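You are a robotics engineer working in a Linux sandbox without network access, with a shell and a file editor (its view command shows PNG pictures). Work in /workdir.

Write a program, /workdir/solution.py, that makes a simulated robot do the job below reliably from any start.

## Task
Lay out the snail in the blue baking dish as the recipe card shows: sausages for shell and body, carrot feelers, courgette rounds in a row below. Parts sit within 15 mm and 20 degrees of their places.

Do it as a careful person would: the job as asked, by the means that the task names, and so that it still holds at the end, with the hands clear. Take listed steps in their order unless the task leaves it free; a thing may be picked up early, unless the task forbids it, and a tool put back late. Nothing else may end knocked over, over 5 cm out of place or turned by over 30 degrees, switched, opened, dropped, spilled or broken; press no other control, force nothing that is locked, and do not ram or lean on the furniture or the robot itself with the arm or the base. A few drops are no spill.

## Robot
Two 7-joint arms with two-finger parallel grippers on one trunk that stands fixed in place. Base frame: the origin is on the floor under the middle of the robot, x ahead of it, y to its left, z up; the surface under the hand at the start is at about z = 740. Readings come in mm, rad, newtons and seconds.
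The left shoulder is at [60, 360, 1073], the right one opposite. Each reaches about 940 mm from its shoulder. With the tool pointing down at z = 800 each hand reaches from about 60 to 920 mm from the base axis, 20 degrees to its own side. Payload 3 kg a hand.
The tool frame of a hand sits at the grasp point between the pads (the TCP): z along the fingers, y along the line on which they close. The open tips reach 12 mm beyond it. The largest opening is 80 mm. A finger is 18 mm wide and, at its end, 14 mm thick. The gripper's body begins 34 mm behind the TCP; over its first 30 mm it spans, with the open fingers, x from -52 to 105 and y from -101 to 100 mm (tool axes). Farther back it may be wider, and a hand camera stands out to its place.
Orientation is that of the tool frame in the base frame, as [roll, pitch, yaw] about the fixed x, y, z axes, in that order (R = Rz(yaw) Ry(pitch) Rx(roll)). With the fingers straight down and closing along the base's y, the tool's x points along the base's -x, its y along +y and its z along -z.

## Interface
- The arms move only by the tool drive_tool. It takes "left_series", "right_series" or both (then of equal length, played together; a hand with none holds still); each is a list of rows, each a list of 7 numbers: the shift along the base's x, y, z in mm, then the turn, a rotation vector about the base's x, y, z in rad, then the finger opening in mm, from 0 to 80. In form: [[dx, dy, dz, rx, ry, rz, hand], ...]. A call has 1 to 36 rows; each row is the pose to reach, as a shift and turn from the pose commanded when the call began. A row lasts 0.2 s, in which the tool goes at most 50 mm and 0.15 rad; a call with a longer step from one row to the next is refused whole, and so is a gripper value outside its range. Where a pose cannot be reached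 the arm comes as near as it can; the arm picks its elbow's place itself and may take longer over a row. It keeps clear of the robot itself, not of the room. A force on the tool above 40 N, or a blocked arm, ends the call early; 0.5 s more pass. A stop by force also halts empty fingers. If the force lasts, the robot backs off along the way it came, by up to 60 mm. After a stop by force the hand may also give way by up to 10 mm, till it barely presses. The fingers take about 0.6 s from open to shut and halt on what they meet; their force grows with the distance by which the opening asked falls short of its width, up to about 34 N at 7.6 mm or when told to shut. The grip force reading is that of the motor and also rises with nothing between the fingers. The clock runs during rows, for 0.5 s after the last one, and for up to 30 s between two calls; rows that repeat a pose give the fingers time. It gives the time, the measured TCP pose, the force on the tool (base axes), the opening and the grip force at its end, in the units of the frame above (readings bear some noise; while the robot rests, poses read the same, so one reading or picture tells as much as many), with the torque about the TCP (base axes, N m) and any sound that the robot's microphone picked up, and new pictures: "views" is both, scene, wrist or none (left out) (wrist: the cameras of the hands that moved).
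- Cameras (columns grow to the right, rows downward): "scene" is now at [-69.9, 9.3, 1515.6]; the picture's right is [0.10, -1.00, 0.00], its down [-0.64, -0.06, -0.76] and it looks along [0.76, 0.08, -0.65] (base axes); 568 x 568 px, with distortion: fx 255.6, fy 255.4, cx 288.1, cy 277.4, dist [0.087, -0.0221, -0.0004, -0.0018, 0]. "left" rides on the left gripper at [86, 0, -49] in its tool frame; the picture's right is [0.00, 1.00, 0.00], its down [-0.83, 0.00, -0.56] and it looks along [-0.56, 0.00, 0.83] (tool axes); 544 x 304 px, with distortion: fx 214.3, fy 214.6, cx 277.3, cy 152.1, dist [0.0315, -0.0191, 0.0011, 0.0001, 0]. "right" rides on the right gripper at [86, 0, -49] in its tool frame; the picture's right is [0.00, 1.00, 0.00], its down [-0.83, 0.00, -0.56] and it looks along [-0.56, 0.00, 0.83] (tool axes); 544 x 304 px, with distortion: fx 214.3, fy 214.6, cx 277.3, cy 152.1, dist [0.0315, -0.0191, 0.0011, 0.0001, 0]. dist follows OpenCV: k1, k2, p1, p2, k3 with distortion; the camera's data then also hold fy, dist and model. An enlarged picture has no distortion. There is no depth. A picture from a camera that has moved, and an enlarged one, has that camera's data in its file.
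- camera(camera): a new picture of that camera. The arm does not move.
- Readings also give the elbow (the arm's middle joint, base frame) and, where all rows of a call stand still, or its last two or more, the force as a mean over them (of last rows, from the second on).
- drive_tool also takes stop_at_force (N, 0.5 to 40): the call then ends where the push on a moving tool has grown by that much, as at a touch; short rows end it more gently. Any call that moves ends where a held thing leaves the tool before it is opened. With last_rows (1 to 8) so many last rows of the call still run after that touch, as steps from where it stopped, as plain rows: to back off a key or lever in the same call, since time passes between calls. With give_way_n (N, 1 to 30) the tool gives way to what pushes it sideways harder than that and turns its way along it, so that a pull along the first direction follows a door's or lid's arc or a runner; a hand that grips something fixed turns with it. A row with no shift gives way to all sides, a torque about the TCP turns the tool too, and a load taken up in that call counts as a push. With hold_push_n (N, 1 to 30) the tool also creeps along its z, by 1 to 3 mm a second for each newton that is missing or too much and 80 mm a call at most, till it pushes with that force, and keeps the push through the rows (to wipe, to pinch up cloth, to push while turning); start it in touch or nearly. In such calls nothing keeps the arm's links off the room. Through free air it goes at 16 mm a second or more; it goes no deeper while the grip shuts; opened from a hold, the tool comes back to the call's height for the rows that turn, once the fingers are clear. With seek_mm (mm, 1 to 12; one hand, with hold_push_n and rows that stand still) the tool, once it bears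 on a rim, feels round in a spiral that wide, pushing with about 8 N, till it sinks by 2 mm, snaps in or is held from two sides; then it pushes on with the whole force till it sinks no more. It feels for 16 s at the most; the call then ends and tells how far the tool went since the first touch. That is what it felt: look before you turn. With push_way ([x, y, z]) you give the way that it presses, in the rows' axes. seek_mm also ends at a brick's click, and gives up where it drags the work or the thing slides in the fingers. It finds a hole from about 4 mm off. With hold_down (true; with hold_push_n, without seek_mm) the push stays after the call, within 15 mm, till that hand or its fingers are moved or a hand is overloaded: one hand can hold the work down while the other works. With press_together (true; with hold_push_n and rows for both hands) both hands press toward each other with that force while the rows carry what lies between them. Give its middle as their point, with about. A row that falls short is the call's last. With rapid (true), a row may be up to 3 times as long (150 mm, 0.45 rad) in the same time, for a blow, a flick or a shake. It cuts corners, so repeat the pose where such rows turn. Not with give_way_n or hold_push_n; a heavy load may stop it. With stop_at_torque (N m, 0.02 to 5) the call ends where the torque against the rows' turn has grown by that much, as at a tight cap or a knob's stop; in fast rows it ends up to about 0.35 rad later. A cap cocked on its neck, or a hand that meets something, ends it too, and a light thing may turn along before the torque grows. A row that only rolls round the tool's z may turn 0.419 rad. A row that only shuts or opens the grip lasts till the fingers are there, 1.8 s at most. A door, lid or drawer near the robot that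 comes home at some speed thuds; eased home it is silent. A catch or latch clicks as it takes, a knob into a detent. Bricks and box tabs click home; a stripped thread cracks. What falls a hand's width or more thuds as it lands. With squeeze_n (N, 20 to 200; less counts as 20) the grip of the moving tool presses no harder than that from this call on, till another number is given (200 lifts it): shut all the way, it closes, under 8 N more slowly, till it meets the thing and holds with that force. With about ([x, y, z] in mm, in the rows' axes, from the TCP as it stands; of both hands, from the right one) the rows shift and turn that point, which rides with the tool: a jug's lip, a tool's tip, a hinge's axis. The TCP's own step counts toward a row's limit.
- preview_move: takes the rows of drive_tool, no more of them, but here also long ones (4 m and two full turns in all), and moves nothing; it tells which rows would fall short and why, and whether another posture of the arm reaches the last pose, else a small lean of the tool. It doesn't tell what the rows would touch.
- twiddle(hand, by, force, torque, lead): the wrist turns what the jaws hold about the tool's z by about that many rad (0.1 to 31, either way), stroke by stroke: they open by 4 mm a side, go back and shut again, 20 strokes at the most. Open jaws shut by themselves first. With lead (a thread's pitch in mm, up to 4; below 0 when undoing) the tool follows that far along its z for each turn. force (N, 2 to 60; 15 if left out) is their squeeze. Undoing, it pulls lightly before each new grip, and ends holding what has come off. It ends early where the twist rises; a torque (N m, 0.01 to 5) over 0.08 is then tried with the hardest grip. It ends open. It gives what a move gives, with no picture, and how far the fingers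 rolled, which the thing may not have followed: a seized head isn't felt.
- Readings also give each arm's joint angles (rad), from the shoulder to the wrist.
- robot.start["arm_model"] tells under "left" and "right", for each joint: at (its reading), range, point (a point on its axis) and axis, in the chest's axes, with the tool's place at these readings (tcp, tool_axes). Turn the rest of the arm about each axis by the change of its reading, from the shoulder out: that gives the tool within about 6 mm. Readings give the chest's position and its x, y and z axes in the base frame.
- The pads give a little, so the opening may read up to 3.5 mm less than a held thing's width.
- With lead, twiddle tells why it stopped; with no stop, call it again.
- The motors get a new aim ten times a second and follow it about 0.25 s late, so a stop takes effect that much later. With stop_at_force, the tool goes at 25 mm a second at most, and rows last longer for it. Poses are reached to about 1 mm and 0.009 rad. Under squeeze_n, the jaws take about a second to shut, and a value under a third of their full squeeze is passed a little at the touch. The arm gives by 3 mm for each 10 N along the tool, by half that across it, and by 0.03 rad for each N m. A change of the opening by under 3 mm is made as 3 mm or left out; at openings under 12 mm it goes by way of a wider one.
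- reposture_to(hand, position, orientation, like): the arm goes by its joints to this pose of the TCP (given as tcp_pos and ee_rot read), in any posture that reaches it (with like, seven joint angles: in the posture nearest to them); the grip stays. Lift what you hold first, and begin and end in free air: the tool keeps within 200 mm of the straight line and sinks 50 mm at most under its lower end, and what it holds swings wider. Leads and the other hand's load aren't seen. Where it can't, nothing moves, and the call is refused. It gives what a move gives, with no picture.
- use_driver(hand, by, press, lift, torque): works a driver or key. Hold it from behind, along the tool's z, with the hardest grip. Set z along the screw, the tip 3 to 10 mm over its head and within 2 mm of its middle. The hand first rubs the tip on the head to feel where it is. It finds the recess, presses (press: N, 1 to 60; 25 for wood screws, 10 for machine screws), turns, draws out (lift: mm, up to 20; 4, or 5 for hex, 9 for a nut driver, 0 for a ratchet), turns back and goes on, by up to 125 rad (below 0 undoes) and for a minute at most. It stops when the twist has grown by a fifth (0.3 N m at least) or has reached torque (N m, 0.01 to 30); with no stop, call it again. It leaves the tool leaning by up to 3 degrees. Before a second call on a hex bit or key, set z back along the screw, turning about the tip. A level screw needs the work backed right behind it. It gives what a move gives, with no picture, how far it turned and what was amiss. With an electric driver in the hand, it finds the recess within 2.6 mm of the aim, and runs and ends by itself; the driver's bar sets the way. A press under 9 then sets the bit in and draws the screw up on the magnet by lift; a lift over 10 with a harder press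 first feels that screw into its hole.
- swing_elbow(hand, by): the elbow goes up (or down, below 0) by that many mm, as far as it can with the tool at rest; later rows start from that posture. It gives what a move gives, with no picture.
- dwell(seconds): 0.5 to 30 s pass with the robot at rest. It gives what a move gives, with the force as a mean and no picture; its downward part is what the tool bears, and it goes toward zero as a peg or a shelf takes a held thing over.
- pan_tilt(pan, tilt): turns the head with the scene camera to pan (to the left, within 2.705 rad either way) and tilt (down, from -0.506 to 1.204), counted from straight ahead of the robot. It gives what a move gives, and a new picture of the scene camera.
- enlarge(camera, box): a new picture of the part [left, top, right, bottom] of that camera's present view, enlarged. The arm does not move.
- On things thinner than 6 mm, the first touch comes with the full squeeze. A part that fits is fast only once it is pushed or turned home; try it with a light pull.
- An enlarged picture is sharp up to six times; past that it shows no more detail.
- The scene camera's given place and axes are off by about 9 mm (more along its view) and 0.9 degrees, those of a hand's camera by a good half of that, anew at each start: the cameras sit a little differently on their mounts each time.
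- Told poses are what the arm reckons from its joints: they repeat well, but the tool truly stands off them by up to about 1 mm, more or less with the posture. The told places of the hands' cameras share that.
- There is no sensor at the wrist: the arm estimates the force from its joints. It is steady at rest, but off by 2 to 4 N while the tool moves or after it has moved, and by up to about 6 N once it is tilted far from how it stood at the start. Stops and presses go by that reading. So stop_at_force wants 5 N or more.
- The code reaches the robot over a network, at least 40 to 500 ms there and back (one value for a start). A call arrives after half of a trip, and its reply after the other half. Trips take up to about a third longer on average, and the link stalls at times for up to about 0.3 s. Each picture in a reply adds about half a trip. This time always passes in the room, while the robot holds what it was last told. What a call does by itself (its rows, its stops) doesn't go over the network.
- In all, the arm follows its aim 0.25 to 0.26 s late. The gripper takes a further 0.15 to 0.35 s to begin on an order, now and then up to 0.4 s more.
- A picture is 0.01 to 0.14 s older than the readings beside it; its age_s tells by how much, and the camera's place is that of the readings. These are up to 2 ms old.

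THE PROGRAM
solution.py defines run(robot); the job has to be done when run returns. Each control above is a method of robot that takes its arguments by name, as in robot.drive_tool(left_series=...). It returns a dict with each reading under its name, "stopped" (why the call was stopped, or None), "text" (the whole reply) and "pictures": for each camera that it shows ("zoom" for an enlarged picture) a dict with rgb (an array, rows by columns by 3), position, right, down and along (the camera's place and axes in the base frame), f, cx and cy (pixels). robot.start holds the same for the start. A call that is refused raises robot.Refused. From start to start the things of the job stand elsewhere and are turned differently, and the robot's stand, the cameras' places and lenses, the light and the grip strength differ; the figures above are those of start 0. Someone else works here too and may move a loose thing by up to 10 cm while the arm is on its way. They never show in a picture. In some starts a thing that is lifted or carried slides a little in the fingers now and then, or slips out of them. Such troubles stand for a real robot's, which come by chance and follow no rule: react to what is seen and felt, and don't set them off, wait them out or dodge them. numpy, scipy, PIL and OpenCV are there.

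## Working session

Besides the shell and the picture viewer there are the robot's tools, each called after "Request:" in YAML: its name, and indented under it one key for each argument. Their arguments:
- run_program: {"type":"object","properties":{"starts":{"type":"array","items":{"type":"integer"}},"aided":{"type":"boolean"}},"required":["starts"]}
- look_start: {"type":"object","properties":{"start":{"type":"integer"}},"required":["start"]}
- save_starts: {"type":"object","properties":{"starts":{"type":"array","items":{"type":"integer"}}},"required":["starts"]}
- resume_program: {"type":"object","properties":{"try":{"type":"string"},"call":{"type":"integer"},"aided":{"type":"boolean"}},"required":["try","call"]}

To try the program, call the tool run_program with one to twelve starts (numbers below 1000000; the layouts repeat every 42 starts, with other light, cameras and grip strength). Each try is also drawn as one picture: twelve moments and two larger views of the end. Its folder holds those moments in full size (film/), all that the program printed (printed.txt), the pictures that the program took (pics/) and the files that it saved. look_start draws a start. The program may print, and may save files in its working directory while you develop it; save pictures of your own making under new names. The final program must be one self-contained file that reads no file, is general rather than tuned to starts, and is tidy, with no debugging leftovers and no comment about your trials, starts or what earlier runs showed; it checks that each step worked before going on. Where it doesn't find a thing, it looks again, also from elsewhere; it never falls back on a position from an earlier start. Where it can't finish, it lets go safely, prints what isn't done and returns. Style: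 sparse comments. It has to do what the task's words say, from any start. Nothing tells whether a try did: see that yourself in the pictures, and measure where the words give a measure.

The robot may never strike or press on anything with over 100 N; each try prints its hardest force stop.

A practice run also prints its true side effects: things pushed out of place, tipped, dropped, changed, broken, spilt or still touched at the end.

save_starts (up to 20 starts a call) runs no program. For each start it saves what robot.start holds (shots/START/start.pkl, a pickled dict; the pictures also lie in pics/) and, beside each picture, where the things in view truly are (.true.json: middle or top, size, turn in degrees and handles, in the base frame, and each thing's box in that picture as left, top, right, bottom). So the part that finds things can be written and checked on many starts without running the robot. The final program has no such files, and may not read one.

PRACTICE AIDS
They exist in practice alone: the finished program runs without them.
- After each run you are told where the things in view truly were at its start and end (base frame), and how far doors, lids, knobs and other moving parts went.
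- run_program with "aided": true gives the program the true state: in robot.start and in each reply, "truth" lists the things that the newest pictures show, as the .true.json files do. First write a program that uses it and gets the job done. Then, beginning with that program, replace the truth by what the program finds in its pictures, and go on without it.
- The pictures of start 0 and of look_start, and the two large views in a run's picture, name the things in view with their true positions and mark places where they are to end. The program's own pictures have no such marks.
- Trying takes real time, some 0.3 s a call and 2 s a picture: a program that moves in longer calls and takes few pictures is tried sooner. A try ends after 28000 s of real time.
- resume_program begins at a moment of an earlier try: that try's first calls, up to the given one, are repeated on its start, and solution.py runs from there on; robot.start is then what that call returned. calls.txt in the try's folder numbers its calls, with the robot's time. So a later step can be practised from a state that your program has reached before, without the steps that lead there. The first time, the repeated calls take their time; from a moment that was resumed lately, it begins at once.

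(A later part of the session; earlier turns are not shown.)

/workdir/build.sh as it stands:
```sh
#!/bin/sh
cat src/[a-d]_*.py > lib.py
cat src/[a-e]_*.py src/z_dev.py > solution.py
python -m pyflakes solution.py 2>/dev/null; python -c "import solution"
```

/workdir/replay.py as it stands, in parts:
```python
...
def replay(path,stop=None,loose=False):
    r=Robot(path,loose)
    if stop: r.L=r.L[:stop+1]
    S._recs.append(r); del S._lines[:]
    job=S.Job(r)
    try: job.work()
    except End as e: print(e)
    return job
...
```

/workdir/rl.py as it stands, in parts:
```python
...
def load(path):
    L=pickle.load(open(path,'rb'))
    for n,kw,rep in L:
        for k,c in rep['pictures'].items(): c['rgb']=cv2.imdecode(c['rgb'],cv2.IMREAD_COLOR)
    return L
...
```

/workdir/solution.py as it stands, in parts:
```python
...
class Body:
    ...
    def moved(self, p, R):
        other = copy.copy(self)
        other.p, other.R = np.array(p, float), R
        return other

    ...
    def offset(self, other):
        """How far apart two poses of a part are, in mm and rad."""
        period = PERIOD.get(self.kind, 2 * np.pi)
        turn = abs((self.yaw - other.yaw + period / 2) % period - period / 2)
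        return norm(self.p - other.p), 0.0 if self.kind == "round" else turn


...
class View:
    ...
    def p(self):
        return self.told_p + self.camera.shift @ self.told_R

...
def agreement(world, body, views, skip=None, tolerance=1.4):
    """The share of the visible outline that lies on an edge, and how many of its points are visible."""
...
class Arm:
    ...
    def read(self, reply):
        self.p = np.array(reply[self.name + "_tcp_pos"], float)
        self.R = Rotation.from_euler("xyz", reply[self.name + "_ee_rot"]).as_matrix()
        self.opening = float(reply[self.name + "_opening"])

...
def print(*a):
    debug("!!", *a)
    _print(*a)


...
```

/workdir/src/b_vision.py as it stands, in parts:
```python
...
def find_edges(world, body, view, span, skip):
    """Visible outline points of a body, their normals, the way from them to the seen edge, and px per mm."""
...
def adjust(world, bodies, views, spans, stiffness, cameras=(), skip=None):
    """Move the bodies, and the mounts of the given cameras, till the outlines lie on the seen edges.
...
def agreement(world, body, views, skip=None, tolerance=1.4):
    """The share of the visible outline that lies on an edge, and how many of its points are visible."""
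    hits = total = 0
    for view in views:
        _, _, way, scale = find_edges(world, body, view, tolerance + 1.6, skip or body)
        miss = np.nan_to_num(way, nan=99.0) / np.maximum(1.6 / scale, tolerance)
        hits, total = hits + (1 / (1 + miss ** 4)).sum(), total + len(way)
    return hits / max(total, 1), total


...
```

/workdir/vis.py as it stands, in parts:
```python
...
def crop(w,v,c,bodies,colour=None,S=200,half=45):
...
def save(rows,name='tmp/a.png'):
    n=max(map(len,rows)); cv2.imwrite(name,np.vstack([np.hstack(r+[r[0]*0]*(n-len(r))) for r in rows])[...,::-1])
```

```bash
cd /workdir; cat src/d_plan.py src/z_dev.py; cat rl.py replay.py pics.py
```

```text
# ---------------------------------------------------------------- planning

BARRED = 1e3
RELEASE, HOVER = 4.0, 50.0


class Options:
    """Candidates, as named arrays of one length."""

    def __init__(self, **fields):
        vars(self).update(fields)

    def __len__(self):
        return self.cost.size

    def __getitem__(self, index):
        return Options(**{name: value[index] for name, value in vars(self).items()})

    def best(self, count=None):
        order = np.argsort(self.cost, kind="stable")
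        return self[order[self.cost[order] < BARRED][:count]]

    def distinct(self, *keys):
        """The first candidate of each group whose keys round to the same numbers."""
        return self[np.sort(np.unique(np.column_stack(keys).round() + 0.0, axis=0, return_index=True)[1])]


def product(*lists):
    return [grid.ravel() for grid in np.meshgrid(*lists, indexing="ij")]


def cramp(room, comfort, least, scale):
    """A cost that grows as the room falls under what is comfortable, and bars less than the least."""
    return (np.maximum(comfort - room, 0) / scale) ** 2 + 3 * BARRED * (room < least)


def headroom(world, points):
    return (points[..., 2] - world.level(points)).min(-1)


def finger_cost(world, p, R, opening, skip, least=1.2):
    points = carried(finger_points(opening), p, R)
    return (cramp(world.distance(points + 3 * UP, skip).min(-1), 5.0, least, 2.0)
            + cramp(headroom(world, points), 1.8, 0.6, 1.5))


def hand_cost(world, p, R, skip=None):
    return cramp(world.distance(carried(HAND_POINTS, p, R), skip).min(-1), 12, 4, 7)


def arm_cost(arm, p, R):
    return cramp(arm.slack(p, R), 25, 5, 18) + 2.5 * np.arccos(np.minimum(-R[..., 2, 2], 1)) ** 2


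def grasps(world, part):
    """Tool poses that grip the part, with the part's pose in the tool frame (held_p, held_R)."""
    centre, along, cost = part.shape.grips()
    i, roll = product(np.arange(len(cost)), np.radians([0, -6, 6, -12, 12]))
    centre, along, cost = centre[i], along[i], cost[i] + 8 * roll ** 2
    tangent, face = along @ part.R.T, np.cross(UP, along) @ part.R.T
    y = turned(rot(roll[:, None] * tangent), unit(np.cross(UP, tangent)))
    low, high = part.shape.extent(centre, along, y @ part.R)
    centre, width = part.world(centre) + (low + high)[:, None] / 2 * y, high - low
    tube = isinstance(part.shape, Tube)
    settling = swing(facing(face, y), y) * (not tube)
    cost = cost + 8 * norm(settling) ** 2 + BARRED * (norm(settling) > np.where(width < 25, 0.8, 0.3))
    settled = rot(settling) @ part.R

    i, pitch = product(np.flatnonzero(cost < BARRED), np.radians(np.arange(-42, 43, 7)))
    z = turned(rot(pitch[:, None] * y[i]), unit(y[i] * y[i, 2:] - UP))
    R = np.stack([np.cross(y[i], z), y[i], z], -1)
    depth, gap = product([6.5, 4.5, 3, 1.5, 0, -1.5], [7, 4.5, 2.5])
    p = centre[i, None] + (depth - TIP)[:, None] * z[:, None]
    opening, slant = width[i, None] + 2 * gap, abs(dot(z, tangent[i]))[:, None]
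    bite = depth * np.sqrt(1 - slant ** 2) + 5 * slant if tube else depth + 2.5 + 0 * slant
    cost = (cost[i, None] + cramp(bite, 6.5, 1, 3.2) + cramp(gap, 7, 0, 4)
            + finger_cost(world, p, R[:, None], opening, part))
    pick = np.arange(len(i)), cost.argmin(1)
    found = Options(p=p[pick], R=R, opening=opening[pick], cost=cost[pick], width=width[i], settled=settled[i],
                    along=along[i]).best()
    found = found[np.tile(np.arange(len(found)), 2)]
    found.R[:len(found) // 2] *= (-1, -1, 1)
    found.cost = found.cost + hand_cost(world, found.p, found.R)
    found.held_p, found.held_R = turned(inverse(found.R), part.p - found.p), inverse(found.R) @ found.settled
    return found.best()


def resting(world, shape, p, R, held_p, held_R, opening):
    """The tool's places lifted or lowered till the part, or else a fingertip, is down; and the fall that is left."""
    part = headroom(world, carried(shape.skin[::2], p + turned(R, held_p), R @ held_R))
    down = np.minimum(part, headroom(world, carried(finger_points(opening), p, R)) - 1.0)
    return p - down[..., None] * UP, part - down


def layings(world, arm, part, goal, options, shifts, count):
    """The best tool poses (to_p, to_R) that lay the part at the goal, shifted a little where room is short."""
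    i, turn = product(np.arange(len(options)), np.arange(0, 6.28, PERIOD.get(part.kind, 7)))
    options = options[i]
    options.to_R = rot_z(turn) @ goal.R @ inverse(options.held_R)
    options.to_p = goal.p - turned(options.to_R, options.held_p)
    options.cost = options.cost + arm_cost(arm, options.to_p, options.to_R)
    options = options.best()
    options = options.distinct(options.to_R.reshape(-1, 9) * 14, (options.to_p - goal.p) / 2)[:count]
    options.to_p, fall = resting(world, part.shape, options.to_p, options.to_R, options.held_p, options.held_R,
                                 options.width + RELEASE)
    options.cost = options.cost + cramp(-fall, -1, -7, 3) + hand_cost(world, options.to_p, options.to_R, part)
    options = options.best()
    skin = goal.world(part.shape.skin) + shifts[:, None]
    room = world.part_distance(skin, part).min(-1)
    cost = (finger_cost(world, options.to_p[:, None] + shifts, options.to_R[:, None], options.width[:, None] + RELEASE,
                        part, -1.5) + (norm(shifts) / 4.5) ** 2 + cramp(room, 3.5, -0.5, 2))
    options.to_p, options.cost = options.to_p + shifts[cost.argmin(1)], options.cost + cost.min(1)
    return options.best()


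def disc(radius, step):
    x, y = product(*[np.arange(-radius, radius + 0.1, step)] * 2)
    points = np.stack([x, y, 0 * x], -1)
    return points[norm(points) < radius + step / 2]


def levelled(options, share=1.0):
    """Tool orientations at yaw 0 that close level and bring the gripped stretch of the part level, or partly so."""
    tangent = turned(options.held_R, options.along)
    pitch = wrap(2 * np.arctan2(tangent[:, 2], tangent[:, 0])) / 2
    return DOWN @ rot(np.outer(share * pitch, (0, 1, 0)))


def relay_cost(part, options):
    """What it adds to a grasp's cost to set the part down on an open surface."""
    R = levelled(options)
    bottom = carried(part.shape.skin[::2], turned(R, options.held_p), R @ options.held_R)[..., 2].min(-1)
    hand, finger = ((points @ inverse(R))[..., 2].min(-1) - bottom for points in (HAND_POINTS, finger_points(20)))
    return cramp(hand, 14, 6, 7) + cramp(finger, 0, -6, 3) + 1.5 * np.arccos(-R[:, 2, 2]) ** 2


def relays(world, arm, part, grasp, taker, goal):
    """Tool poses that set the held part down in the open, where the taker's arm gets it easily."""
    x, y = product(np.arange(-140, 141, 20), np.arange(-400, 401, 20))
    spots = world.board.world(np.stack([x, y, 0 * x], -1))
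    spots[:, 2] = world.level(spots) + part.shape.half_height
    spots = spots[world.distance(spots + 60 * UP) > 25]
    i, yaw, share = product(np.arange(len(spots)), np.arange(12) * np.pi / 6, [1.0, 0.5, 0.0])
    options = grasp[np.zeros(len(i), int)]
    R = options.to_R = rot_z(yaw) @ levelled(options, share)
    p = options.to_p = spots[i] - turned(R, options.held_p)
    slots = np.array([world.goal(slot).p for step in RECIPE for slot in step])
    options.cost = (arm_cost(arm, p, R) + cramp(-norm((spots - taker.shoulder)[:, :2]), -740, -np.inf, 35)[i]
                    + cramp(world.part_distance(spots, part), 55, 12, 30)[i] + 0.002 * norm(p - arm.p)
                    + cramp(norm(spots[:, None] - slots).min(1), 50 if goal else 90, 0, 50 if goal else 30)[i]
                    + 0.1 * norm(rotvec(R @ arm.R.T)) + 3 * (1 - share) * norm(rotvec(levelled(options) @ DOWN)))
    options = options.best(2500)
    options.to_p, fall = resting(world, part.shape, options.to_p, options.to_R, options.held_p, options.held_R, grasp.width)
    p, R = options.to_p, options.to_R
    skin = carried(part.shape.skin[::2], p + turned(R, options.held_p), R @ options.held_R)
    edge = -rect_distance(world.board.local(skin), *world.board.shape.size).max(-1)
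    wall = abs(rect_distance(world.dish.local(skin), *Dish.size)).min(-1) - 4
    room = np.minimum.reduce([world.part_distance(skin, part).min(-1), wall - 6, edge + 12])
    options.cost = (options.cost + cramp(room, 28, 4, 12) + BARRED * (edge < 0) + cramp(-fall, -1, -12, 3)
                    + hand_cost(world, p, R, part) + finger_cost(world, p, R, grasp.width + 14, part))
    return options.best()


def pushed(world, part, options):
    """Where the part ends after each stroke, sliding along the board's edge; and whether it jams or meets something."""
    p, yaw, room = np.tile(part.p, (len(options), 1)), np.zeros(len(options)), np.inf
    skin, spread = part.shape.skin[::3] @ part.R.T, (0.55 * norm(part.shape.skin).max()) ** 2
    low = skin[part.p[2] + skin[:, 2] < BOARD_Z + 0.5] * (world.level(part.p) == TABLE_Z)

    def shove(lever, way, depth):
        torque = np.cross(lever, way)[:, 2] / spread
        push = depth / (1 + spread * torque ** 2)
        p[:], yaw[:] = p + push[:, None] * way, yaw + push * torque

    def edge(points):
        return rect_distance(world.board.local(points), *world.board.shape.size)

    for step, share in enumerate(np.repeat(np.arange(1, 13) / 12, 4)):
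        for way in (options.way, np.cross(UP, options.way)):
            lever = turned(rot_z(yaw), options.contact - part.p)
            shove(lever, way, dot(options.contact + share * options.stroke[:, None] * options.way - p - lever, way))
        if low.any():
            points = carried(low, p, rot_z(yaw))
            point = points[np.arange(len(p)), edge(points).argmin(1)]
            normal = unit(np.stack([edge(point + e) - edge(point - e) for e in np.eye(3)], -1))
            shove(point - p, normal, np.maximum(-edge(point), 0))
        if step % 16 == 15:
            room = np.minimum(room, world.distance(carried(skin, p + UP, rot_z(yaw)), part).min(-1))
    lag = norm(options.contact + options.stroke[:, None] * options.way - p - turned(rot_z(yaw), options.contact - part.p))
    blocked = (room < -3) | (lag > 2.5) | (world.level(p) != world.level(part.p)) | (abs(yaw) > 1.5)
    return np.array([part.moved(q, R @ part.R) for q, R in zip(p, rot_z(yaw))]), blocked


def strokes(world, arm, part):
    """Level strokes of the shut fingers, from p to to_p, that meet the part squarely and touch nothing else."""
    def pose_cost(p, R):
        return hand_cost(world, p, R) + arm_cost(arm, p, R) + finger_cost(world, p, R, 0, part)

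    aims, tips = part.world(np.unique(part.shape.grips()[0], axis=0)[::2]), finger_points(0)
    outward = unit((part.p - arm.shoulder) * (1, 1, 0))
    i, heading, yaw, lean, depth, beyond = product(np.arange(len(aims)), np.arange(12) * np.pi / 6, np.arange(8) * np.pi / 4,
                                                   [0, 0.2, 0.35, 0.5, 0.62], [-4.8, 0, 4], [0, 18])
    R = tool_frame(yaw, np.outer(lean, np.cross(outward, UP)))
    p = aims[i] - TIP * R[..., 2] + np.outer(beyond * lean, outward)
    p[:, 2] = aims[i, 2] - depth - (tips @ inverse(R))[..., 2].min(-1)
    options = Options(p=p, R=R, way=rot_z(world.board.yaw + heading)[..., 0],
                      cost=arm_cost(arm, p, R) + BARRED * (beyond > 60 * lean)).best(9000)
    options.p = options.p - 56 * options.way
    for _ in range(9):
        points = carried(tips, options.p, options.R)
        gaps = part.distance(points)
        options.p = options.p + gaps.min(-1)[:, None] * options.way
    weights = np.exp(gaps.min(-1, keepdims=True) - gaps)
    options.contact = turned(inverse(points), weights) / weights.sum(-1, keepdims=True)
    normal = unit(np.stack([part.distance(options.contact + e) - part.distance(options.contact - e) for e in np.eye(3)], -1))
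    options.cost = (options.cost + BARRED * (abs(gaps.min(-1)) > 1) + cramp(-normal[:, 2], -0.3, -0.85, 0.3)
                    + cramp(-dot(unit(normal * (1, 1, 0)), options.way), 0.9, 0.6, 0.15))
    options = options.best()
    options.p, options.touch = options.p - 6 * options.way, options.p
    options.cost = options.cost + pose_cost(options.p, options.R) / 2
    options = options.best()
    options = options.distinct(options.contact[:, :2] / 10, options.way * 10, options.R[:, 2, 2] * 30)
    i, stroke = product(np.arange(len(options)), [12, 22, 34, 48, 70, 100])
    options = options[i]
    options.stroke, options.to_p = stroke, options.touch + stroke[:, None] * options.way
    costs = [pose_cost(options.p + share * (options.to_p - options.p), options.R) for share in (0.25, 0.5, 0.75, 1)]
    options.cost = options.cost + np.max(costs, 0) / 2
    options = options.best()
    return options.distinct(options.contact[:, :2] / 10, options.way * 10, options.stroke)


def nudges(world, arm, part, look_ahead=True):
    """Strokes that free the part for a grasp, at once or with one more; their cost takes in that of the grasp."""
    options = strokes(world, arm, part)
    if not options:
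        return options
    options.result, blocked = pushed(world, part, options)
    options = options[~blocked]
    centres, along, _ = part.shape.grips()
    low, high = part.shape.extent(centres, along, np.cross(UP, along))
    options.effort = 0.3 * options.cost + options.stroke / 60
    for k, result in enumerate(options.result):
        p, R = result.world(centres) + 9 * UP, tool_frame(result.yaw + np.arctan2(along[:, 1], along[:, 0]))
        way = (p - arm.shoulder) * (1, 1, 0)
        far = np.maximum(norm(way) - 800, 0) / (14 + 44 * dot(unit(way), R[..., 0]) ** 4)
        room = np.minimum(finger_cost(world, p, R, high - low + 10, part), 20)
        options.cost[k] = options.effort[k] + (room + far ** 2).min()
    options, part.known = options.best(), False
    options = options.distinct(np.reshape([[*body.p[:2] / 6, body.yaw * 8] for body in options.result], (-1, 3)))[:20]
    for k, result in enumerate(options.result):
        after = grasps(world, result)
        options.cost[k] = options.effort[k] + (after.cost + arm_cost(arm, after.p, after.R)).min(initial=BARRED)
    if look_ahead and not options.best():
        for k, result in enumerate(options.result[:10]):
            options.cost[k] = options.effort[k] + nudges(world, arm, result, False).cost.min(initial=BARRED)
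    part.known = True
    return options.best()


# ---- dev recorder
import pickle as _pk, time as _time, traceback as _tb
np.set_printoptions(suppress=True, precision=1, linewidth=200)
_lines, _recs = [], []


def debug(*a):
    _lines.append(f"[{len(_recs[-1].log) - 1 if _recs else 0}] " + " ".join(str(x) for x in a))


_print = print


def print(*a):
    debug("!!", *a)
    _print(*a)


class _Rec:
    def __init__(s, robot):
        s.r, s.start, s.Refused, s.log = robot, robot.start, robot.Refused, []
        s.keep("start", {}, robot.start)

    def keep(s, name, kw, rep):
        rep = dict(rep)
        rep["pictures"] = {k: dict(c, rgb=cv2.imencode(".png", c["rgb"])[1]) for k, c in (rep.get("pictures") or {}).items()}
        s.log.append((name, kw, rep))

    def __getattr__(s, name):
        def call(**kw):
            rep = getattr(s.r, name)(**kw)
            s.keep(name, kw, rep)
            return rep
        return call


_run = run


def run(robot):
    rec = _Rec(robot)
    _recs.append(rec)
    del _lines[:]
    t0, c0 = _time.time(), _time.process_time()
    try:
        _run(rec)
    except Exception:
        print(_tb.format_exc())
    finally:
        debug(f"real {_time.time() - t0:.0f} s, cpu {_time.process_time() - c0:.0f} s")
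        _pk.dump(rec.log, open("log.pkl", "wb"))
        open("debug.txt", "w").write("\n".join(_lines) + "\n")
import pickle,sys,cv2,numpy as np
def load(path):
    L=pickle.load(open(path,'rb'))
    for n,kw,rep in L:
        for k,c in rep['pictures'].items(): c['rgb']=cv2.imdecode(c['rgb'],cv2.IMREAD_COLOR)
    return L
if __name__=='__main__':
    np.set_printoptions(suppress=True,precision=2,linewidth=200)
    L=load(sys.argv[1]); a=int(sys.argv[2]) if len(sys.argv)>2 else 0; b=int(sys.argv[3]) if len(sys.argv)>3 else 9999
    for i,(n,kw,rep) in list(enumerate(L))[a:b]:
        h='left' if 'left_series' in kw else 'right' if 'right_series' in kw else None
        if h:
            S=np.array(kw[h+'_series'])
            print(i,h,len(S),S[-1],{k:v for k,v in kw.items() if 'series' not in k and v!='none'},rep[h+'_tcp_pos'],rep[h+'_ee_rot'],rep[h+'_opening'],rep['stopped'] or '', *( [rep[h+'_joint angles']] if '-j' in sys.argv else []))
        else: print(i,n,kw)
"""Replay a log against the current solution; when the log ends or diverges, a kinematic stand-in without pictures stops the run."""
import sys, rl, numpy as np, solution as S
class End(BaseException): pass
class Refused(Exception): pass
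class Robot:
    Refused=Refused
    def __init__(s,path,loose=False): s.L=rl.load(path); s.start=s.L[0][2]; s.i=0; s.loose=loose; s.log=[0]
    def __getattr__(s,name):
        def call(**kw):
            s.i+=1
            if s.i>=len(s.L): raise End('log ended')
            n,k,rep=s.L[s.i]
            if n!=name or set(k)!=set(kw): raise End(f'diverged at {s.i}: {n} {list(k)} vs {name} {list(kw)}')
            for key in k:
                if 'series' in key and not s.loose and abs(np.array(k[key][-1])-kw[key][-1]).max()>3: raise End(f'diverged at {s.i}: {np.array(k[key][-1])} vs {np.array(kw[key][-1])}')
            s.log.append(0)
            return rep
        return call
def replay(path,stop=None,loose=False):
    r=Robot(path,loose)
    if stop: r.L=r.L[:stop+1]
    S._recs.append(r); del S._lines[:]
    job=S.Job(r)
    try: job.work()
    except End as e: print(e)
    return job
if __name__=='__main__':
    job=replay(sys.argv[1],int(sys.argv[2]) if len(sys.argv)>2 else None)
    print('\n'.join(S._lines[-30:]))
"""pics.py run call... : montage of the pictures of these calls"""
import sys,numpy as np,cv2,rl
L=rl.load(f'runs/{sys.argv[1]}/log.pkl'); ims=[]
for i in map(int,sys.argv[2:]):
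    for k,c in L[i][2]['pictures'].items():
        im=c['rgb'].copy()
        if k=='scene': im=im[130:434,12:556].copy()
        ims.append(cv2.putText(im,f'{i} {k}',(4,16),0,0.6,(255,255,0),2))
n=3 if len(ims)>4 else 2
while len(ims)%n: ims.append(ims[0]*0)
cv2.imwrite('tmp/b.png',np.vstack([np.hstack(ims[i:i+n]) for i in range(0,len(ims),n)])[...,::-1])
```

```bash
cd /workdir; python rl.py runs/016_start5/log.pkl 86 104 -j | cut -c1-330
```

```text
86 left 3 [  0.23  -0.07 -50.09  -0.    -0.     0.    37.35] {'stop_at_force': 8} [506.2, 504.6, 767.4] [-3.14, -0.002, 1.621] 37.8  [-0.841, 0.489, 0.422, 2.424, -0.648, 0.33, -1.363]
87 left 1 [-0.03 -0.08 -0.15 -0.   -0.    0.    0.  ] {'squeeze_n': 20} [506.3, 504.6, 767.5] [-3.14, -0.002, 1.621] 21.9  [-0.841, 0.489, 0.422, 2.424, -0.648, 0.33, -1.363]
88 left 17 [ 196.3  -364.22   55.82   -0.     -0.      1.52    0.  ] {'views': 'wrist'} [702.5, 140.2, 822.8] [3.14, 0.0, -3.138] 21.8  [0.063, 0.749, 0.305, 1.67, -0.3, 0.77, 0.511]
89 left 4 [  0.02  -0.01 -50.97   0.     0.    -0.     0.  ] {'stop_at_force': 6} [702.7, 140.7, 773.1] [3.138, -0.002, -3.138] 21.8  [0.065, 0.85, 0.298, 1.637, -0.349, 0.709, 0.538]
90 left 1 [-0.06 -0.15 -0.36 -0.    0.   -0.   27.35] {'squeeze_n': 20} [702.8, 139.6, 770.9] [3.138, -0.002, -3.138] 27.8  [0.066, 0.855, 0.297, 1.634, -0.351, 0.707, 0.539]
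91 left 4 [ 0.06  0.14 72.3  -0.    0.   -0.   27.35] {'views': 'wrist'} [702.4, 140.3, 843.3] [3.141, -0.005, -3.138] 27.8  [0.04, 0.717, 0.333, 1.67, -0.3, 0.81, 0.51]
92 left 7 [ 0.11  2.46 36.28  0.   -0.    0.57 27.35] {'views': 'wrist'} [702.7, 142.7, 880.0] [-3.138, -0.005, -2.569] 27.8  [0.117, 0.634, 0.241, 1.684, -0.182, 0.846, 1.004]
93 left 12 [-0.   -0.01 50.    0.   -0.   -1.2  27.35] {'views': 'wrist'} [702.8, 142.2, 929.4] [3.14, -0.003, 2.515] 27.8  [-0.077, 0.6, 0.48, 1.658, -0.326, 0.965, -0.108]
94 left 12 [ -0.03   0.14 -49.82  -0.     0.    -1.2   27.35] {'views': 'wrist'} [702.8, 142.4, 879.7] [-3.14, 0.003, 1.312] 27.8  [-0.209, 0.735, 0.635, 1.665, -0.52, 0.918, -1.203]
95 left 22 [-356.98  111.6    39.38    0.      0.      2.35   27.35] {} [345.9, 254.3, 918.9] [-3.14, 0.0, -2.615] 27.8  [-0.164, -0.562, 0.656, 2.981, 0.536, 0.695, 0.513]
96 left 7 [-97.4   30.38  10.83   0.     0.     0.64  27.35] {'views': 'wrist'} [291.2, 271.3, 926.1] [3.135, 0.002, -2.243] 27.8  [-0.625, -1.723, 1.314, 3.033, 1.325, 1.752, 0.379]
97 left 14 [ 411.49 -128.64  -46.1    -0.01   -0.     -0.32   27.35] {'views': 'wrist'} [703.0, 143.0, 880.8] [3.14, -0.004, -2.564] 27.8  [-1.866, -1.391, 1.689, 1.59, 1.393, 1.454, 0.284]
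98 left 12 [-0.09 -0.1  49.76 -0.   -0.   -1.2  27.35] {'views': 'wrist'} [702.5, 142.6, 930.2] [-3.14, -0.002, 2.518] 27.8  [-1.862, -1.292, 1.669, 1.581, 1.292, 1.477, -0.899]
99 left 12 [  0.06   0.02 -50.06  -0.    -0.    -1.2   27.35] {'views': 'wrist'} [702.7, 142.8, 880.4] [-3.142, 0.0, 1.32] 27.8  [-1.885, -1.265, 1.801, 1.6, 1.264, 1.342, -2.094]
100 left 22 [-356.95  111.48   39.17   -0.      0.      2.35   27.35] {} [345.4, 254.3, 919.6] [-3.138, -0.001, -2.616] 27.8  [-0.789, -1.431, 1.342, 2.882, 1.318, 1.496, -0.009]
101 left 7 [-97.25  30.38  10.62   0.     0.     0.64  27.35] {'views': 'wrist'} [291.1, 270.6, 926.1] [3.134, -0.004, -2.241] 27.8  [-0.627, -1.719, 1.312, 3.032, 1.325, 1.752, 0.38]
102 left 14 [ 411.59 -127.94  -46.1    -0.     -0.01   -0.33   27.35] {'views': 'wrist'} [702.4, 143.7, 880.0] [-3.136, 0.0, -2.567] 27.8  [-1.861, -1.398, 1.686, 1.6, 1.405, 1.452, 0.274]
103 left 12 [ 0.09 -0.31 50.    0.   -0.   -1.2  27.35] {'views': 'wrist'} [702.5, 142.5, 930.2] [-3.141, 0.003, 2.513] 27.8  [-1.859, -1.297, 1.665, 1.587, 1.302, 1.475, -0.908]
```

```bash
cd /workdir; cat vis.py | head -50; python pics.py 016_start5 88 91 92 93; grep -v "^\[[0-9]*\] !!" runs/016_start5/debug.txt | head -40 | cut -c1-170
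```

```text
from lib import *
def crop(w,v,c,bodies,colour=None,S=200,half=45):
    px=v.project(np.array(c,float)); sc=v.f[0]/((np.array(c)-v.p)@v.R[2]); k=S/(2*half*sc)
    M=np.array([[k,0,S/2-k*px[0]],[0,k,S/2-k*px[1]]])
    if colour:
        v.score(colour,np.array([c],float)); im=np.uint8(np.dstack([v.scores[colour]]*3)*255)
    else: im=v.rgb
    im=cv2.warpAffine(im,M,(S,S),flags=cv2.INTER_CUBIC)
    for b in bodies:
        P,N,way,s=find_edges(w,b,v,3,b)
        if len(P):
            for q,x in zip(v.project(P)@M[:,:2].T+M[:,2],way): cv2.circle(im,tuple(int(a) for a in np.round(q)),1,(255,0,0) if np.isnan(x) else (0,255,0) if abs(x)<1.5 else (255,255,0),-1)
    return cv2.putText(im,str(getattr(v,'i','')),(2,12),0,.4,(0,255,255))
def save(rows,name='tmp/a.png'):
    n=max(map(len,rows)); cv2.imwrite(name,np.vstack([np.hstack(r+[r[0]*0]*(n-len(r))) for r in rows])[...,::-1])
[19]   right takes round [ 588.  -103.3  759. ] tilt 0 cost 0.8 direct True lean 14
[26]   right takes round [483.5 -35.  753.2] tilt 23 cost 0.9 direct True lean 9
[33]   right takes round [ 669.8 -124.2  759. ] tilt 0 cost 0.7 direct True lean 7
[40]   right takes round [ 453.6 -143.7  747. ] tilt 0 cost 0.6 direct True lean 7
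[48]   right takes round [ 700.  -226.6  759. ] tilt 0 cost 0.6 direct True lean 7
[55]   right takes round [ 824.8 -192.5  759. ] tilt 0 cost 0.6 direct True lean 7
[59]    held True 0.90 [2.4 0.  3.9] [-0.  -0.3  0. ] 32.3
[62]   right takes round [ 672.1 -322.6  753.8] tilt 25 cost 2.9 direct False lean 15
[65]    relay costs [1.9 2.1 2.1 2.1 2.1 2.1]
[69] ('round', -150, -95.3, 0) try 2
[69]   left takes round [ 610.6 -139.6  759. ] tilt 0 cost 1.1 direct True lean 14
[74]    held True 0.69 [-1.2 -0.   0.8] [ 0. -0. -0.] 33.0
[77]   left takes horseshoe [739.2 375.  761. ] tilt 0 cost 0.1 direct True lean 0
[84]   left takes tight [508.1 504.4 761. ] tilt 0 cost 0.8 direct True lean 0
[91]    track tight [702.7 142.7 767. ] known False 0.0 0.00
[2411] END ro:0/0 ro:1/0 ro:2/0 ro:2/0 ro:2/0 ro:1/0 ro:1/0 ho:1/1 DISH 669.9067398325193 119.92454167933393 -0.0005652244249658801
[2411] real 8205 s, cpu 474 s
```

View /workdir/tmp/b.png

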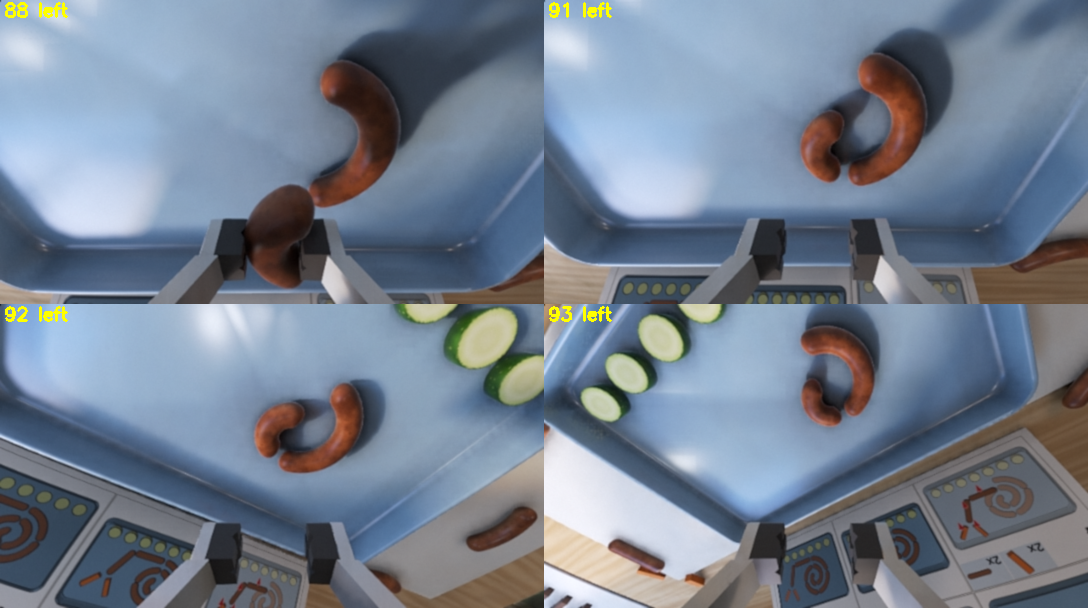

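```bash
cd /workdir; cat > t_a.py <<'E'
import replay, pickle, numpy as np, solution as S, vis, rl, sys
views=[]
old=S.Arm.see
def see(self,reply=None):
    v=old(self,reply); v.i=self.robot.i; views.append(v); return v
S.Arm.see=see
job=replay.replay(sys.argv[1],int(sys.argv[2]))
for v in views: v.scores={}
job.robot=None
for a in job.arms: a.robot=None
pickle.dump((job,views),open(sys.argv[3],'wb'))
E
time python t_a.py runs/016_start5/log.pkl 94 tmp/j5.pkl
cat > t_b.py <<'E'
import pickle, numpy as np, solution as S, vis
from solution import *
job,views=pickle.load(open('tmp/j5.pkl','rb')); w=job.world
t=[p for p in w.parts if p.kind=='tight'][0]; print(t.p,t.known,t.yaw)
vs=views[-4:]
for v in vs: print(v.i,agreement(w,t,[v]),v.camera.white*100)
vis.save([[vis.crop(w,v,t.p,[t],S=260) for v in vs],[vis.crop(w,v,t.p,[],'meat',S=260) for v in vs]])
E
python t_b.py
```

```text
log ended
[702.7 142.7 767. ] False -3.1380311616359475
91 (np.float64(0.3900300594762484), 44) [1.5 0.  1.2]
92 (np.float64(0.33756781655270507), 44) [1.5 0.  1.2]
93 (np.float64(0.3793856280572383), 44) [1.5 0.  1.2]
94 (np.float64(0.2405333865868254), 44) [1.5 0.  1.2]
real	0m32.749s
user	0m37.942s
sys	0m1.123s
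```

View /workdir/tmp/a.png

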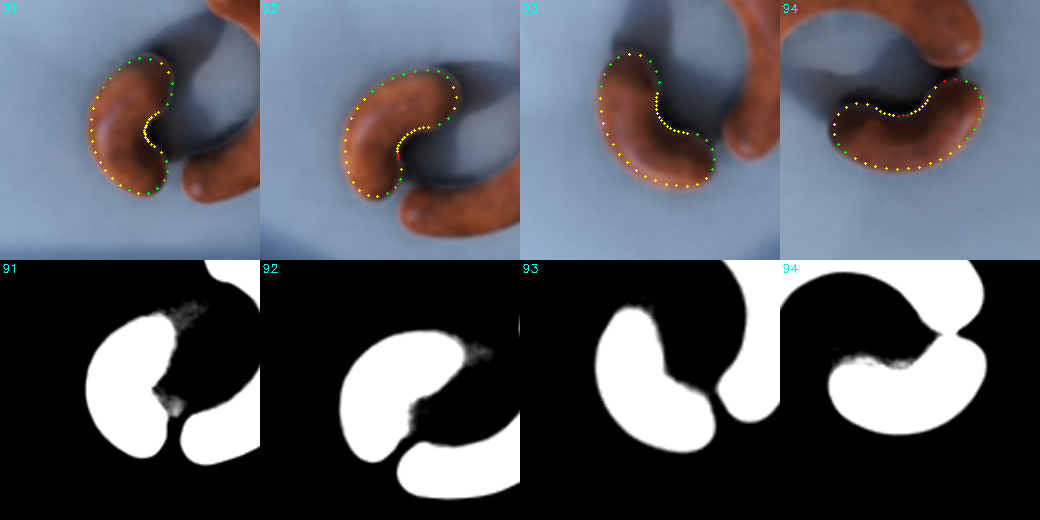

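```bash
cd /workdir; python - <<'E'
import re
p='src/b_vision.py'; s=open(p).read()
s=s.replace('''        _, _, way, scale = find_edges(world, body, view, tolerance + 1.6, skip or body)
        miss = np.nan_to_num(way, nan=99.0) / np.maximum(1.6 / scale, tolerance)
''','''        _, _, way, scale = find_edges(world, body, view, tolerance + 2.1, skip or body)
        seen = ~np.isnan(way)
        swell = np.clip(np.median(way[seen]), 0, 1.5) if seen.any() else 0
        miss = np.where(seen, way - swell, 99) / np.maximum(1.6 / scale, tolerance)
''')
open(p,'w').write(s)
E
./build.sh; cat > t_b.py <<'E'
import pickle, numpy as np, solution as S, vis
from solution import *
job,views=pickle.load(open('tmp/j5.pkl','rb')); w=job.world
t=[p for p in w.parts if p.kind=='tight'][0]; print(t.p,t.known,t.yaw)
vs=views[-4:]
for v in vs:
    tr=t.moved(t.p,t.R); adjust(w,[tr],[v],(9,6,4,3,2),sliding,skip=t)
    print(v.i,agreement(w,t,[v])[0],agreement(w,tr,[v],t)[0],tr.offset(t)); print(find_edges(w,tr,v,3,t)[2])
E
python t_b.py; cat t_perc.py
```

```text
[702.7 142.7 767. ] False -3.1380311616359475
91 0.7578239517261944 0.6566781858101054 (np.float64(1.3526783138082483), np.float64(0.006553962760223353))
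[0.4 0.4 0.5 0.7 0.8 0.8 1.  1.1 1.2 1.3 1.3 1.2 1.  0.8 0.5 nan nan nan nan nan 4.2 4.1 3.9 3.7 3.3 2.8 2.7 2.8 2.4 2.  0.6 0.9 0.8 0.6 0.6 1.1 3.2 1.  2.2 nan 3.7 2.1 0.5 1. ]
92 0.5890916059948424 0.6041419117226171 (np.float64(1.3597909253778955), np.float64(0.010096505670512457))
[0.4 0.5 0.4 0.6 0.7 1.  1.2 1.2 1.2 1.1 1.1 1.1 0.8 0.6 0.4 nan nan nan nan nan nan nan nan nan nan 4.3 3.8 3.2 2.8 2.6 0.7 1.3 1.7 1.2 0.8 1.2 4.5 1.1 2.1 4.  4.3 2.1 1.1 1.6]
93 0.8330412272769686 0.7461178720185718 (np.float64(0.9950436484625249), np.float64(0.018463414945223633))
[1.1 1.1 1.  1.1 1.3 1.5 1.6 1.7 1.7 1.8 1.7 1.7 1.6 1.3 0.9 3.5 4.  4.2 4.2 4.2 4.3 4.2 3.9 3.5 3.4 3.2 3.2 3.1 2.8 2.3 1.1 1.4 1.4 1.1 0.8 1.8 2.3 0.8 2.1 2.8 2.6 1.5 0.5 0.9]
94 0.7295090801361817 0.7833435084119483 (np.float64(0.7171196442076984), np.float64(0.04753180248365041))
[1.3 1.5 1.7 2.  2.1 2.2 2.3 2.3 2.3 2.3 2.4 2.3 2.2 2.1 1.8 2.2 2.5 2.7 2.8 3.  2.8 3.4 4.1 4.2 4.1 3.3 2.4 2.2 2.1 1.9 1.4 1.7 1.6 1.2 nan nan 1.8 1.2 1.1 1.3 1.1 0.7 0.7 1.5]
import sys,pickle,time,util,rl,glob
from lib import *
np.set_printoptions(suppress=True,linewidth=200,precision=1)
def loadrun(path):
    cams={'left':Camera(),'right':Camera(),'scene':Camera()}; out=[]
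    for i,(n,kw,st) in enumerate(rl.load(path)):
        for k,c in st['pictures'].items():
            if i==0: continue
            tool=None if k=='scene' else (np.array(st[k+'_tcp_pos']),Rotation.from_euler('xyz',st[k+'_ee_rot']).as_matrix(),st[k+'_opening'])
            v=View(c,cams[k],tool); v.i=i; v.name=k; out.append(v)
    return cams,out
def calib(path):
    cams,vs=loadrun(path)
    w=World(*spot_dish([v for v in vs if v.name=='scene'][0]))
    hv=[v for v in vs if v.name!='scene'][:14]
    calibrate(w,hv)
    return w,cams,hv
def perceive(path):
    w,cams,hv=calib(path)
    detect(w,hv)
    refine(w,hv)
    return w,cams,hv
def kindof(t): return {'courgette':'round'}.get(t['name'].split()[0],t['name'].split()[0])
def compare(w,T):
    E=[];msg=[]
    for t in T:
        kind=kindof(t)
        c=[p for p in w.parts if p.kind==kind and p.known]
        if not c: msg.append(f'MISSING {kind} {t["centre"]}'); continue
        p=min(c,key=lambda p:norm(p.p-t['centre'])); d=p.p-t['centre']
        per=PERIOD.get(kind,2*np.pi); dy=0 if kind=='round' else np.degrees((p.yaw-np.radians(t['yaw'])+np.pi/2)%np.pi-np.pi/2)
        tt=t['tilt']; tt=0 if tt in (90,180) or (kind=='straight' and tt>30) else tt
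        dt=np.degrees(p.tilt)-tt
        if norm(d)<8: E.append([*d,dy,dt])
        if norm(d)>2.2 or abs(dy)>4 or abs(dt)>6: msg.append(f"{kind} {t['centre']} d{d} dyaw{dy:.0f} tilt {np.degrees(p.tilt):.0f}/{t['tilt']} q{agreement(w,p,p.views)[0]:.2f}")
    return np.array(E),msg
def find(s): return [p for p in sorted(glob.glob(f'runs/*_start{s}/log.pkl')) if 11<=int(p[5:8])<=13][-1]
if __name__=='__main__':
    for s in map(int,sys.argv[1:]):
        t0=time.time(); w,cams,hv=perceive(find(s))
        E,msg=compare(w,util.truth(s%42))
        print(s,w.dish.p[:2],f'{np.degrees(w.dish.yaw):.2f}',w.board.p[:2]-w.dish.p[:2],'n',sum(p.known for p in w.parts),'mean',E.mean(0),'sd',E.std(0),'minq',round(min(agreement(w,p,p.views)[0] for p in w.others()),2),f'{time.time()-t0:.0f}s')
        for m in msg: print('    ',m)
        for p in w.parts: p.views=[]
        pickle.dump(w,open(f'tmp/w{s}.pkl','wb'))
```

```bash
cd /workdir; cut -c1-150 runs/016_start4/debug.txt | sed -n 10,60p
```

```text
[67]   left takes round [ 621.7 -113.   759. ] tilt 0 cost 0.9 direct True lean 7
[75]   right takes round [ 710.1 -255.9  759. ] tilt 0 cost 2.8 direct False lean 0
[79]    relay costs [1.4 1.4 1.4 1.4 1.4 1.5]
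[83] ('round', -150, -95.3, 0) try 2
[83]   left takes round [ 602.2 -152.5  759. ] tilt 0 cost 1.1 direct True lean 14
[88]    held True 0.62 [-0.  -0.3 -0. ] [ 4.3 -0.4  0. ] 33.0
[88]    aim cost 2.4 shift [ 4.  -2.   1.6]
[92]   left takes horseshoe [790.8 424.3 761. ] tilt 0 cost 0.1 direct True lean 0
[99]   left takes tight [568.3 500.6 761. ] tilt 0 cost 1.1 direct True lean 0
[107]   left takes long [800.6 500.9 761. ] tilt 0 cost 2.1 direct True lean 0
[112]    aim cost 1.7 shift [ 4.  4. -0.]
[115]   left takes long [669.  582.4 761. ] tilt 0 cost 1.4 direct True lean 0
[123]   left takes short [665.2 434.6 761. ] tilt 0 cost 1.1 direct True lean 0
[127]    dish in doubt
[131]    held True 0.91 [ 4.9 -0.1 12.6] [-0.  27.   0.2] 17.8
[131]    relay costs [1.9 1.9 1.9 1.9 2.  2. ]
[135]    track short [742.  107.5 767. ] known True 4.1 0.00
[135] ('short', -4.4, 69.8, -45) try 2
[135]   left takes short [740.5 103.7 767. ] tilt 0 cost 0.8 direct True lean 0
[139]    dish in doubt
[143]    held True 0.53 [ 4.2 -0.  11.3] [ 0.  25.9  0.1] 17.8
[143]    relay costs [1.8 1.8 1.8 1.8 1.9 1.9]
[147]    track short [741.6 107.4 767. ] known True 4.2 0.00
[147] ('short', -4.4, 69.8, -45) try 3
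[147]   left takes short [739.7 103.6 767. ] tilt 0 cost 0.7 direct True lean 0
[151]    dish in doubt
[155]    held True 0.73 [ 4.7 -0.1 12. ] [-0.  26.4  0.4] 17.7
[155]    relay costs [1.8 1.8 1.8 1.8 1.9 1.9]
[159]    track short [741.3 108.  767. ] known True 4.0 0.01
[159] ('short', -4.4, 69.8, -45) try 4
[159]   left takes short [739.8 104.3 767. ] tilt 0 cost 0.7 direct True lean 0
[163]    dish in doubt
[167]    held True 0.95 [ 4.9 -0.1 12.6] [-0.  27.3  0.4] 17.8
[167]    relay costs [1.8 1.9 1.9 1.9 1.9 1.9]
[171]    track short [741.9 107.9 767. ] known True 4.2 0.00
[171] ('short', -4.4, 69.8, -45) try 5
[171]   left takes short [739.5 104.5 767. ] tilt 0 cost 0.7 direct True lean 0
[175]    dish in doubt
[179]    held True 0.78 [ 5.1 -0.1 13. ] [-0.  27.4  0.3] 17.8
[179]    relay costs [1.8 1.9 1.9 1.9 1.9 2. ]
[183]    track short [741.9 108.2 767. ] known True 3.8 0.01
[183] ('short', -4.4, 69.8, -45) try 6
[183]   left takes short [740.2 104.9 767. ] tilt 0 cost 0.7 direct True lean 0
[187]    dish in doubt
[191]    held True 0.83 [ 5.  -0.1 12.8] [-0.  27.7  0.3] 17.8
[191]    relay costs [1.9 1.9 1.9 1.9 2.  2. ]
[192]    held True 0.87 [-1.5  0.   0.8] [-0. -0.  0.] 17.8
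[195] ('short', -4.4, 69.8, -45) try 7
[195]   left takes short [740.8 104.4 767. ] tilt 0 cost 0.7 direct True lean 0
[199]    dish in doubt
[203]    held True 0.36 [ 2.6 -0.   8.1] [ 0.  19.4  0.1] 17.8
```

```bash
cd /workdir; python pics.py 016_start4 127 128 131 132 135 143; python rl.py runs/016_start4/log.pkl 123 137 | cut -c1-220
```

```text
123 left 4 [ 0.03 -0.16 72.12 -0.    0.    0.   23.26] {'views': 'wrist'} [687.3, 263.0, 843.8] [3.14, -0.002, 0.784] 23.8 
124 left 21 [-37.06 181.9  -26.97  -0.     0.     2.14  33.5 ] {'views': 'wrist'} [650.5, 445.4, 816.5] [3.142, 0.002, 2.925] 33.8 
125 left 3 [ -0.08  -0.29 -49.88   0.     0.     0.    33.5 ] {'stop_at_force': 8} [650.2, 444.7, 766.8] [3.14, 0.002, 2.923] 33.8 
126 left 1 [ 0.01 -0.    0.03 -0.    0.    0.    0.  ] {'squeeze_n': 20} [650.2, 444.8, 766.9] [3.14, 0.002, 2.923] 18.7 
127 left 20 [ 156.12 -260.88   56.      0.      0.     -1.8     0.  ] {'views': 'wrist'} [806.1, 183.9, 822.8] [-3.142, -0.001, 1.129] 17.8 
128 left 22 [-117.74    3.27   87.3    -0.     -0.      2.39    0.  ] {} [688.2, 186.5, 910.5] [-3.138, 0.0, -2.764] 17.8 
129 left 6 [-26.68   0.93  19.73   0.     0.     0.54   0.  ] {'views': 'wrist'} [662.3, 188.5, 930.4] [3.14, -0.002, -2.216] 17.8 
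130 left 9 [-10.15  39.82  69.88  -0.    -0.    -0.84   0.  ] {'views': 'wrist'} [652.1, 227.2, 1000.3] [-3.14, 0.0, -3.061] 17.8 
131 left 21 [ 154.48  -43.84 -177.19    0.     -0.     -2.09    0.  ] {'views': 'wrist'} [806.2, 184.2, 822.5] [-3.142, 0.002, 1.131] 17.8 
132 left 5 [-50.69 -65.76  14.61  -0.21   0.11  -0.08   0.  ] {'views': 'wrist'} [755.5, 118.7, 837.9] [3.14, 0.237, 1.049] 17.8 
133 left 3 [  0.03  -0.15 -51.15   0.     0.    -0.     0.  ] {'stop_at_force': 6} [755.8, 117.9, 785.6] [3.14, 0.235, 1.049] 17.8 
134 left 1 [-0.06  0.09  0.24 -0.    0.   -0.   33.5 ] {'squeeze_n': 20} [755.8, 117.9, 785.7] [3.14, 0.235, 1.049] 33.8 
135 left 4 [ 3.69  6.57 71.32 -0.    0.   -0.   33.5 ] {'views': 'wrist'} [759.5, 125.1, 858.0] [3.14, 0.235, 1.049] 33.8 
136 left 4 [ -4.64  -9.86 -34.75   0.2   -0.12   0.    33.5 ] {'views': 'wrist'} [754.0, 114.0, 823.2] [-3.14, 0.0, 1.044] 33.8 
```

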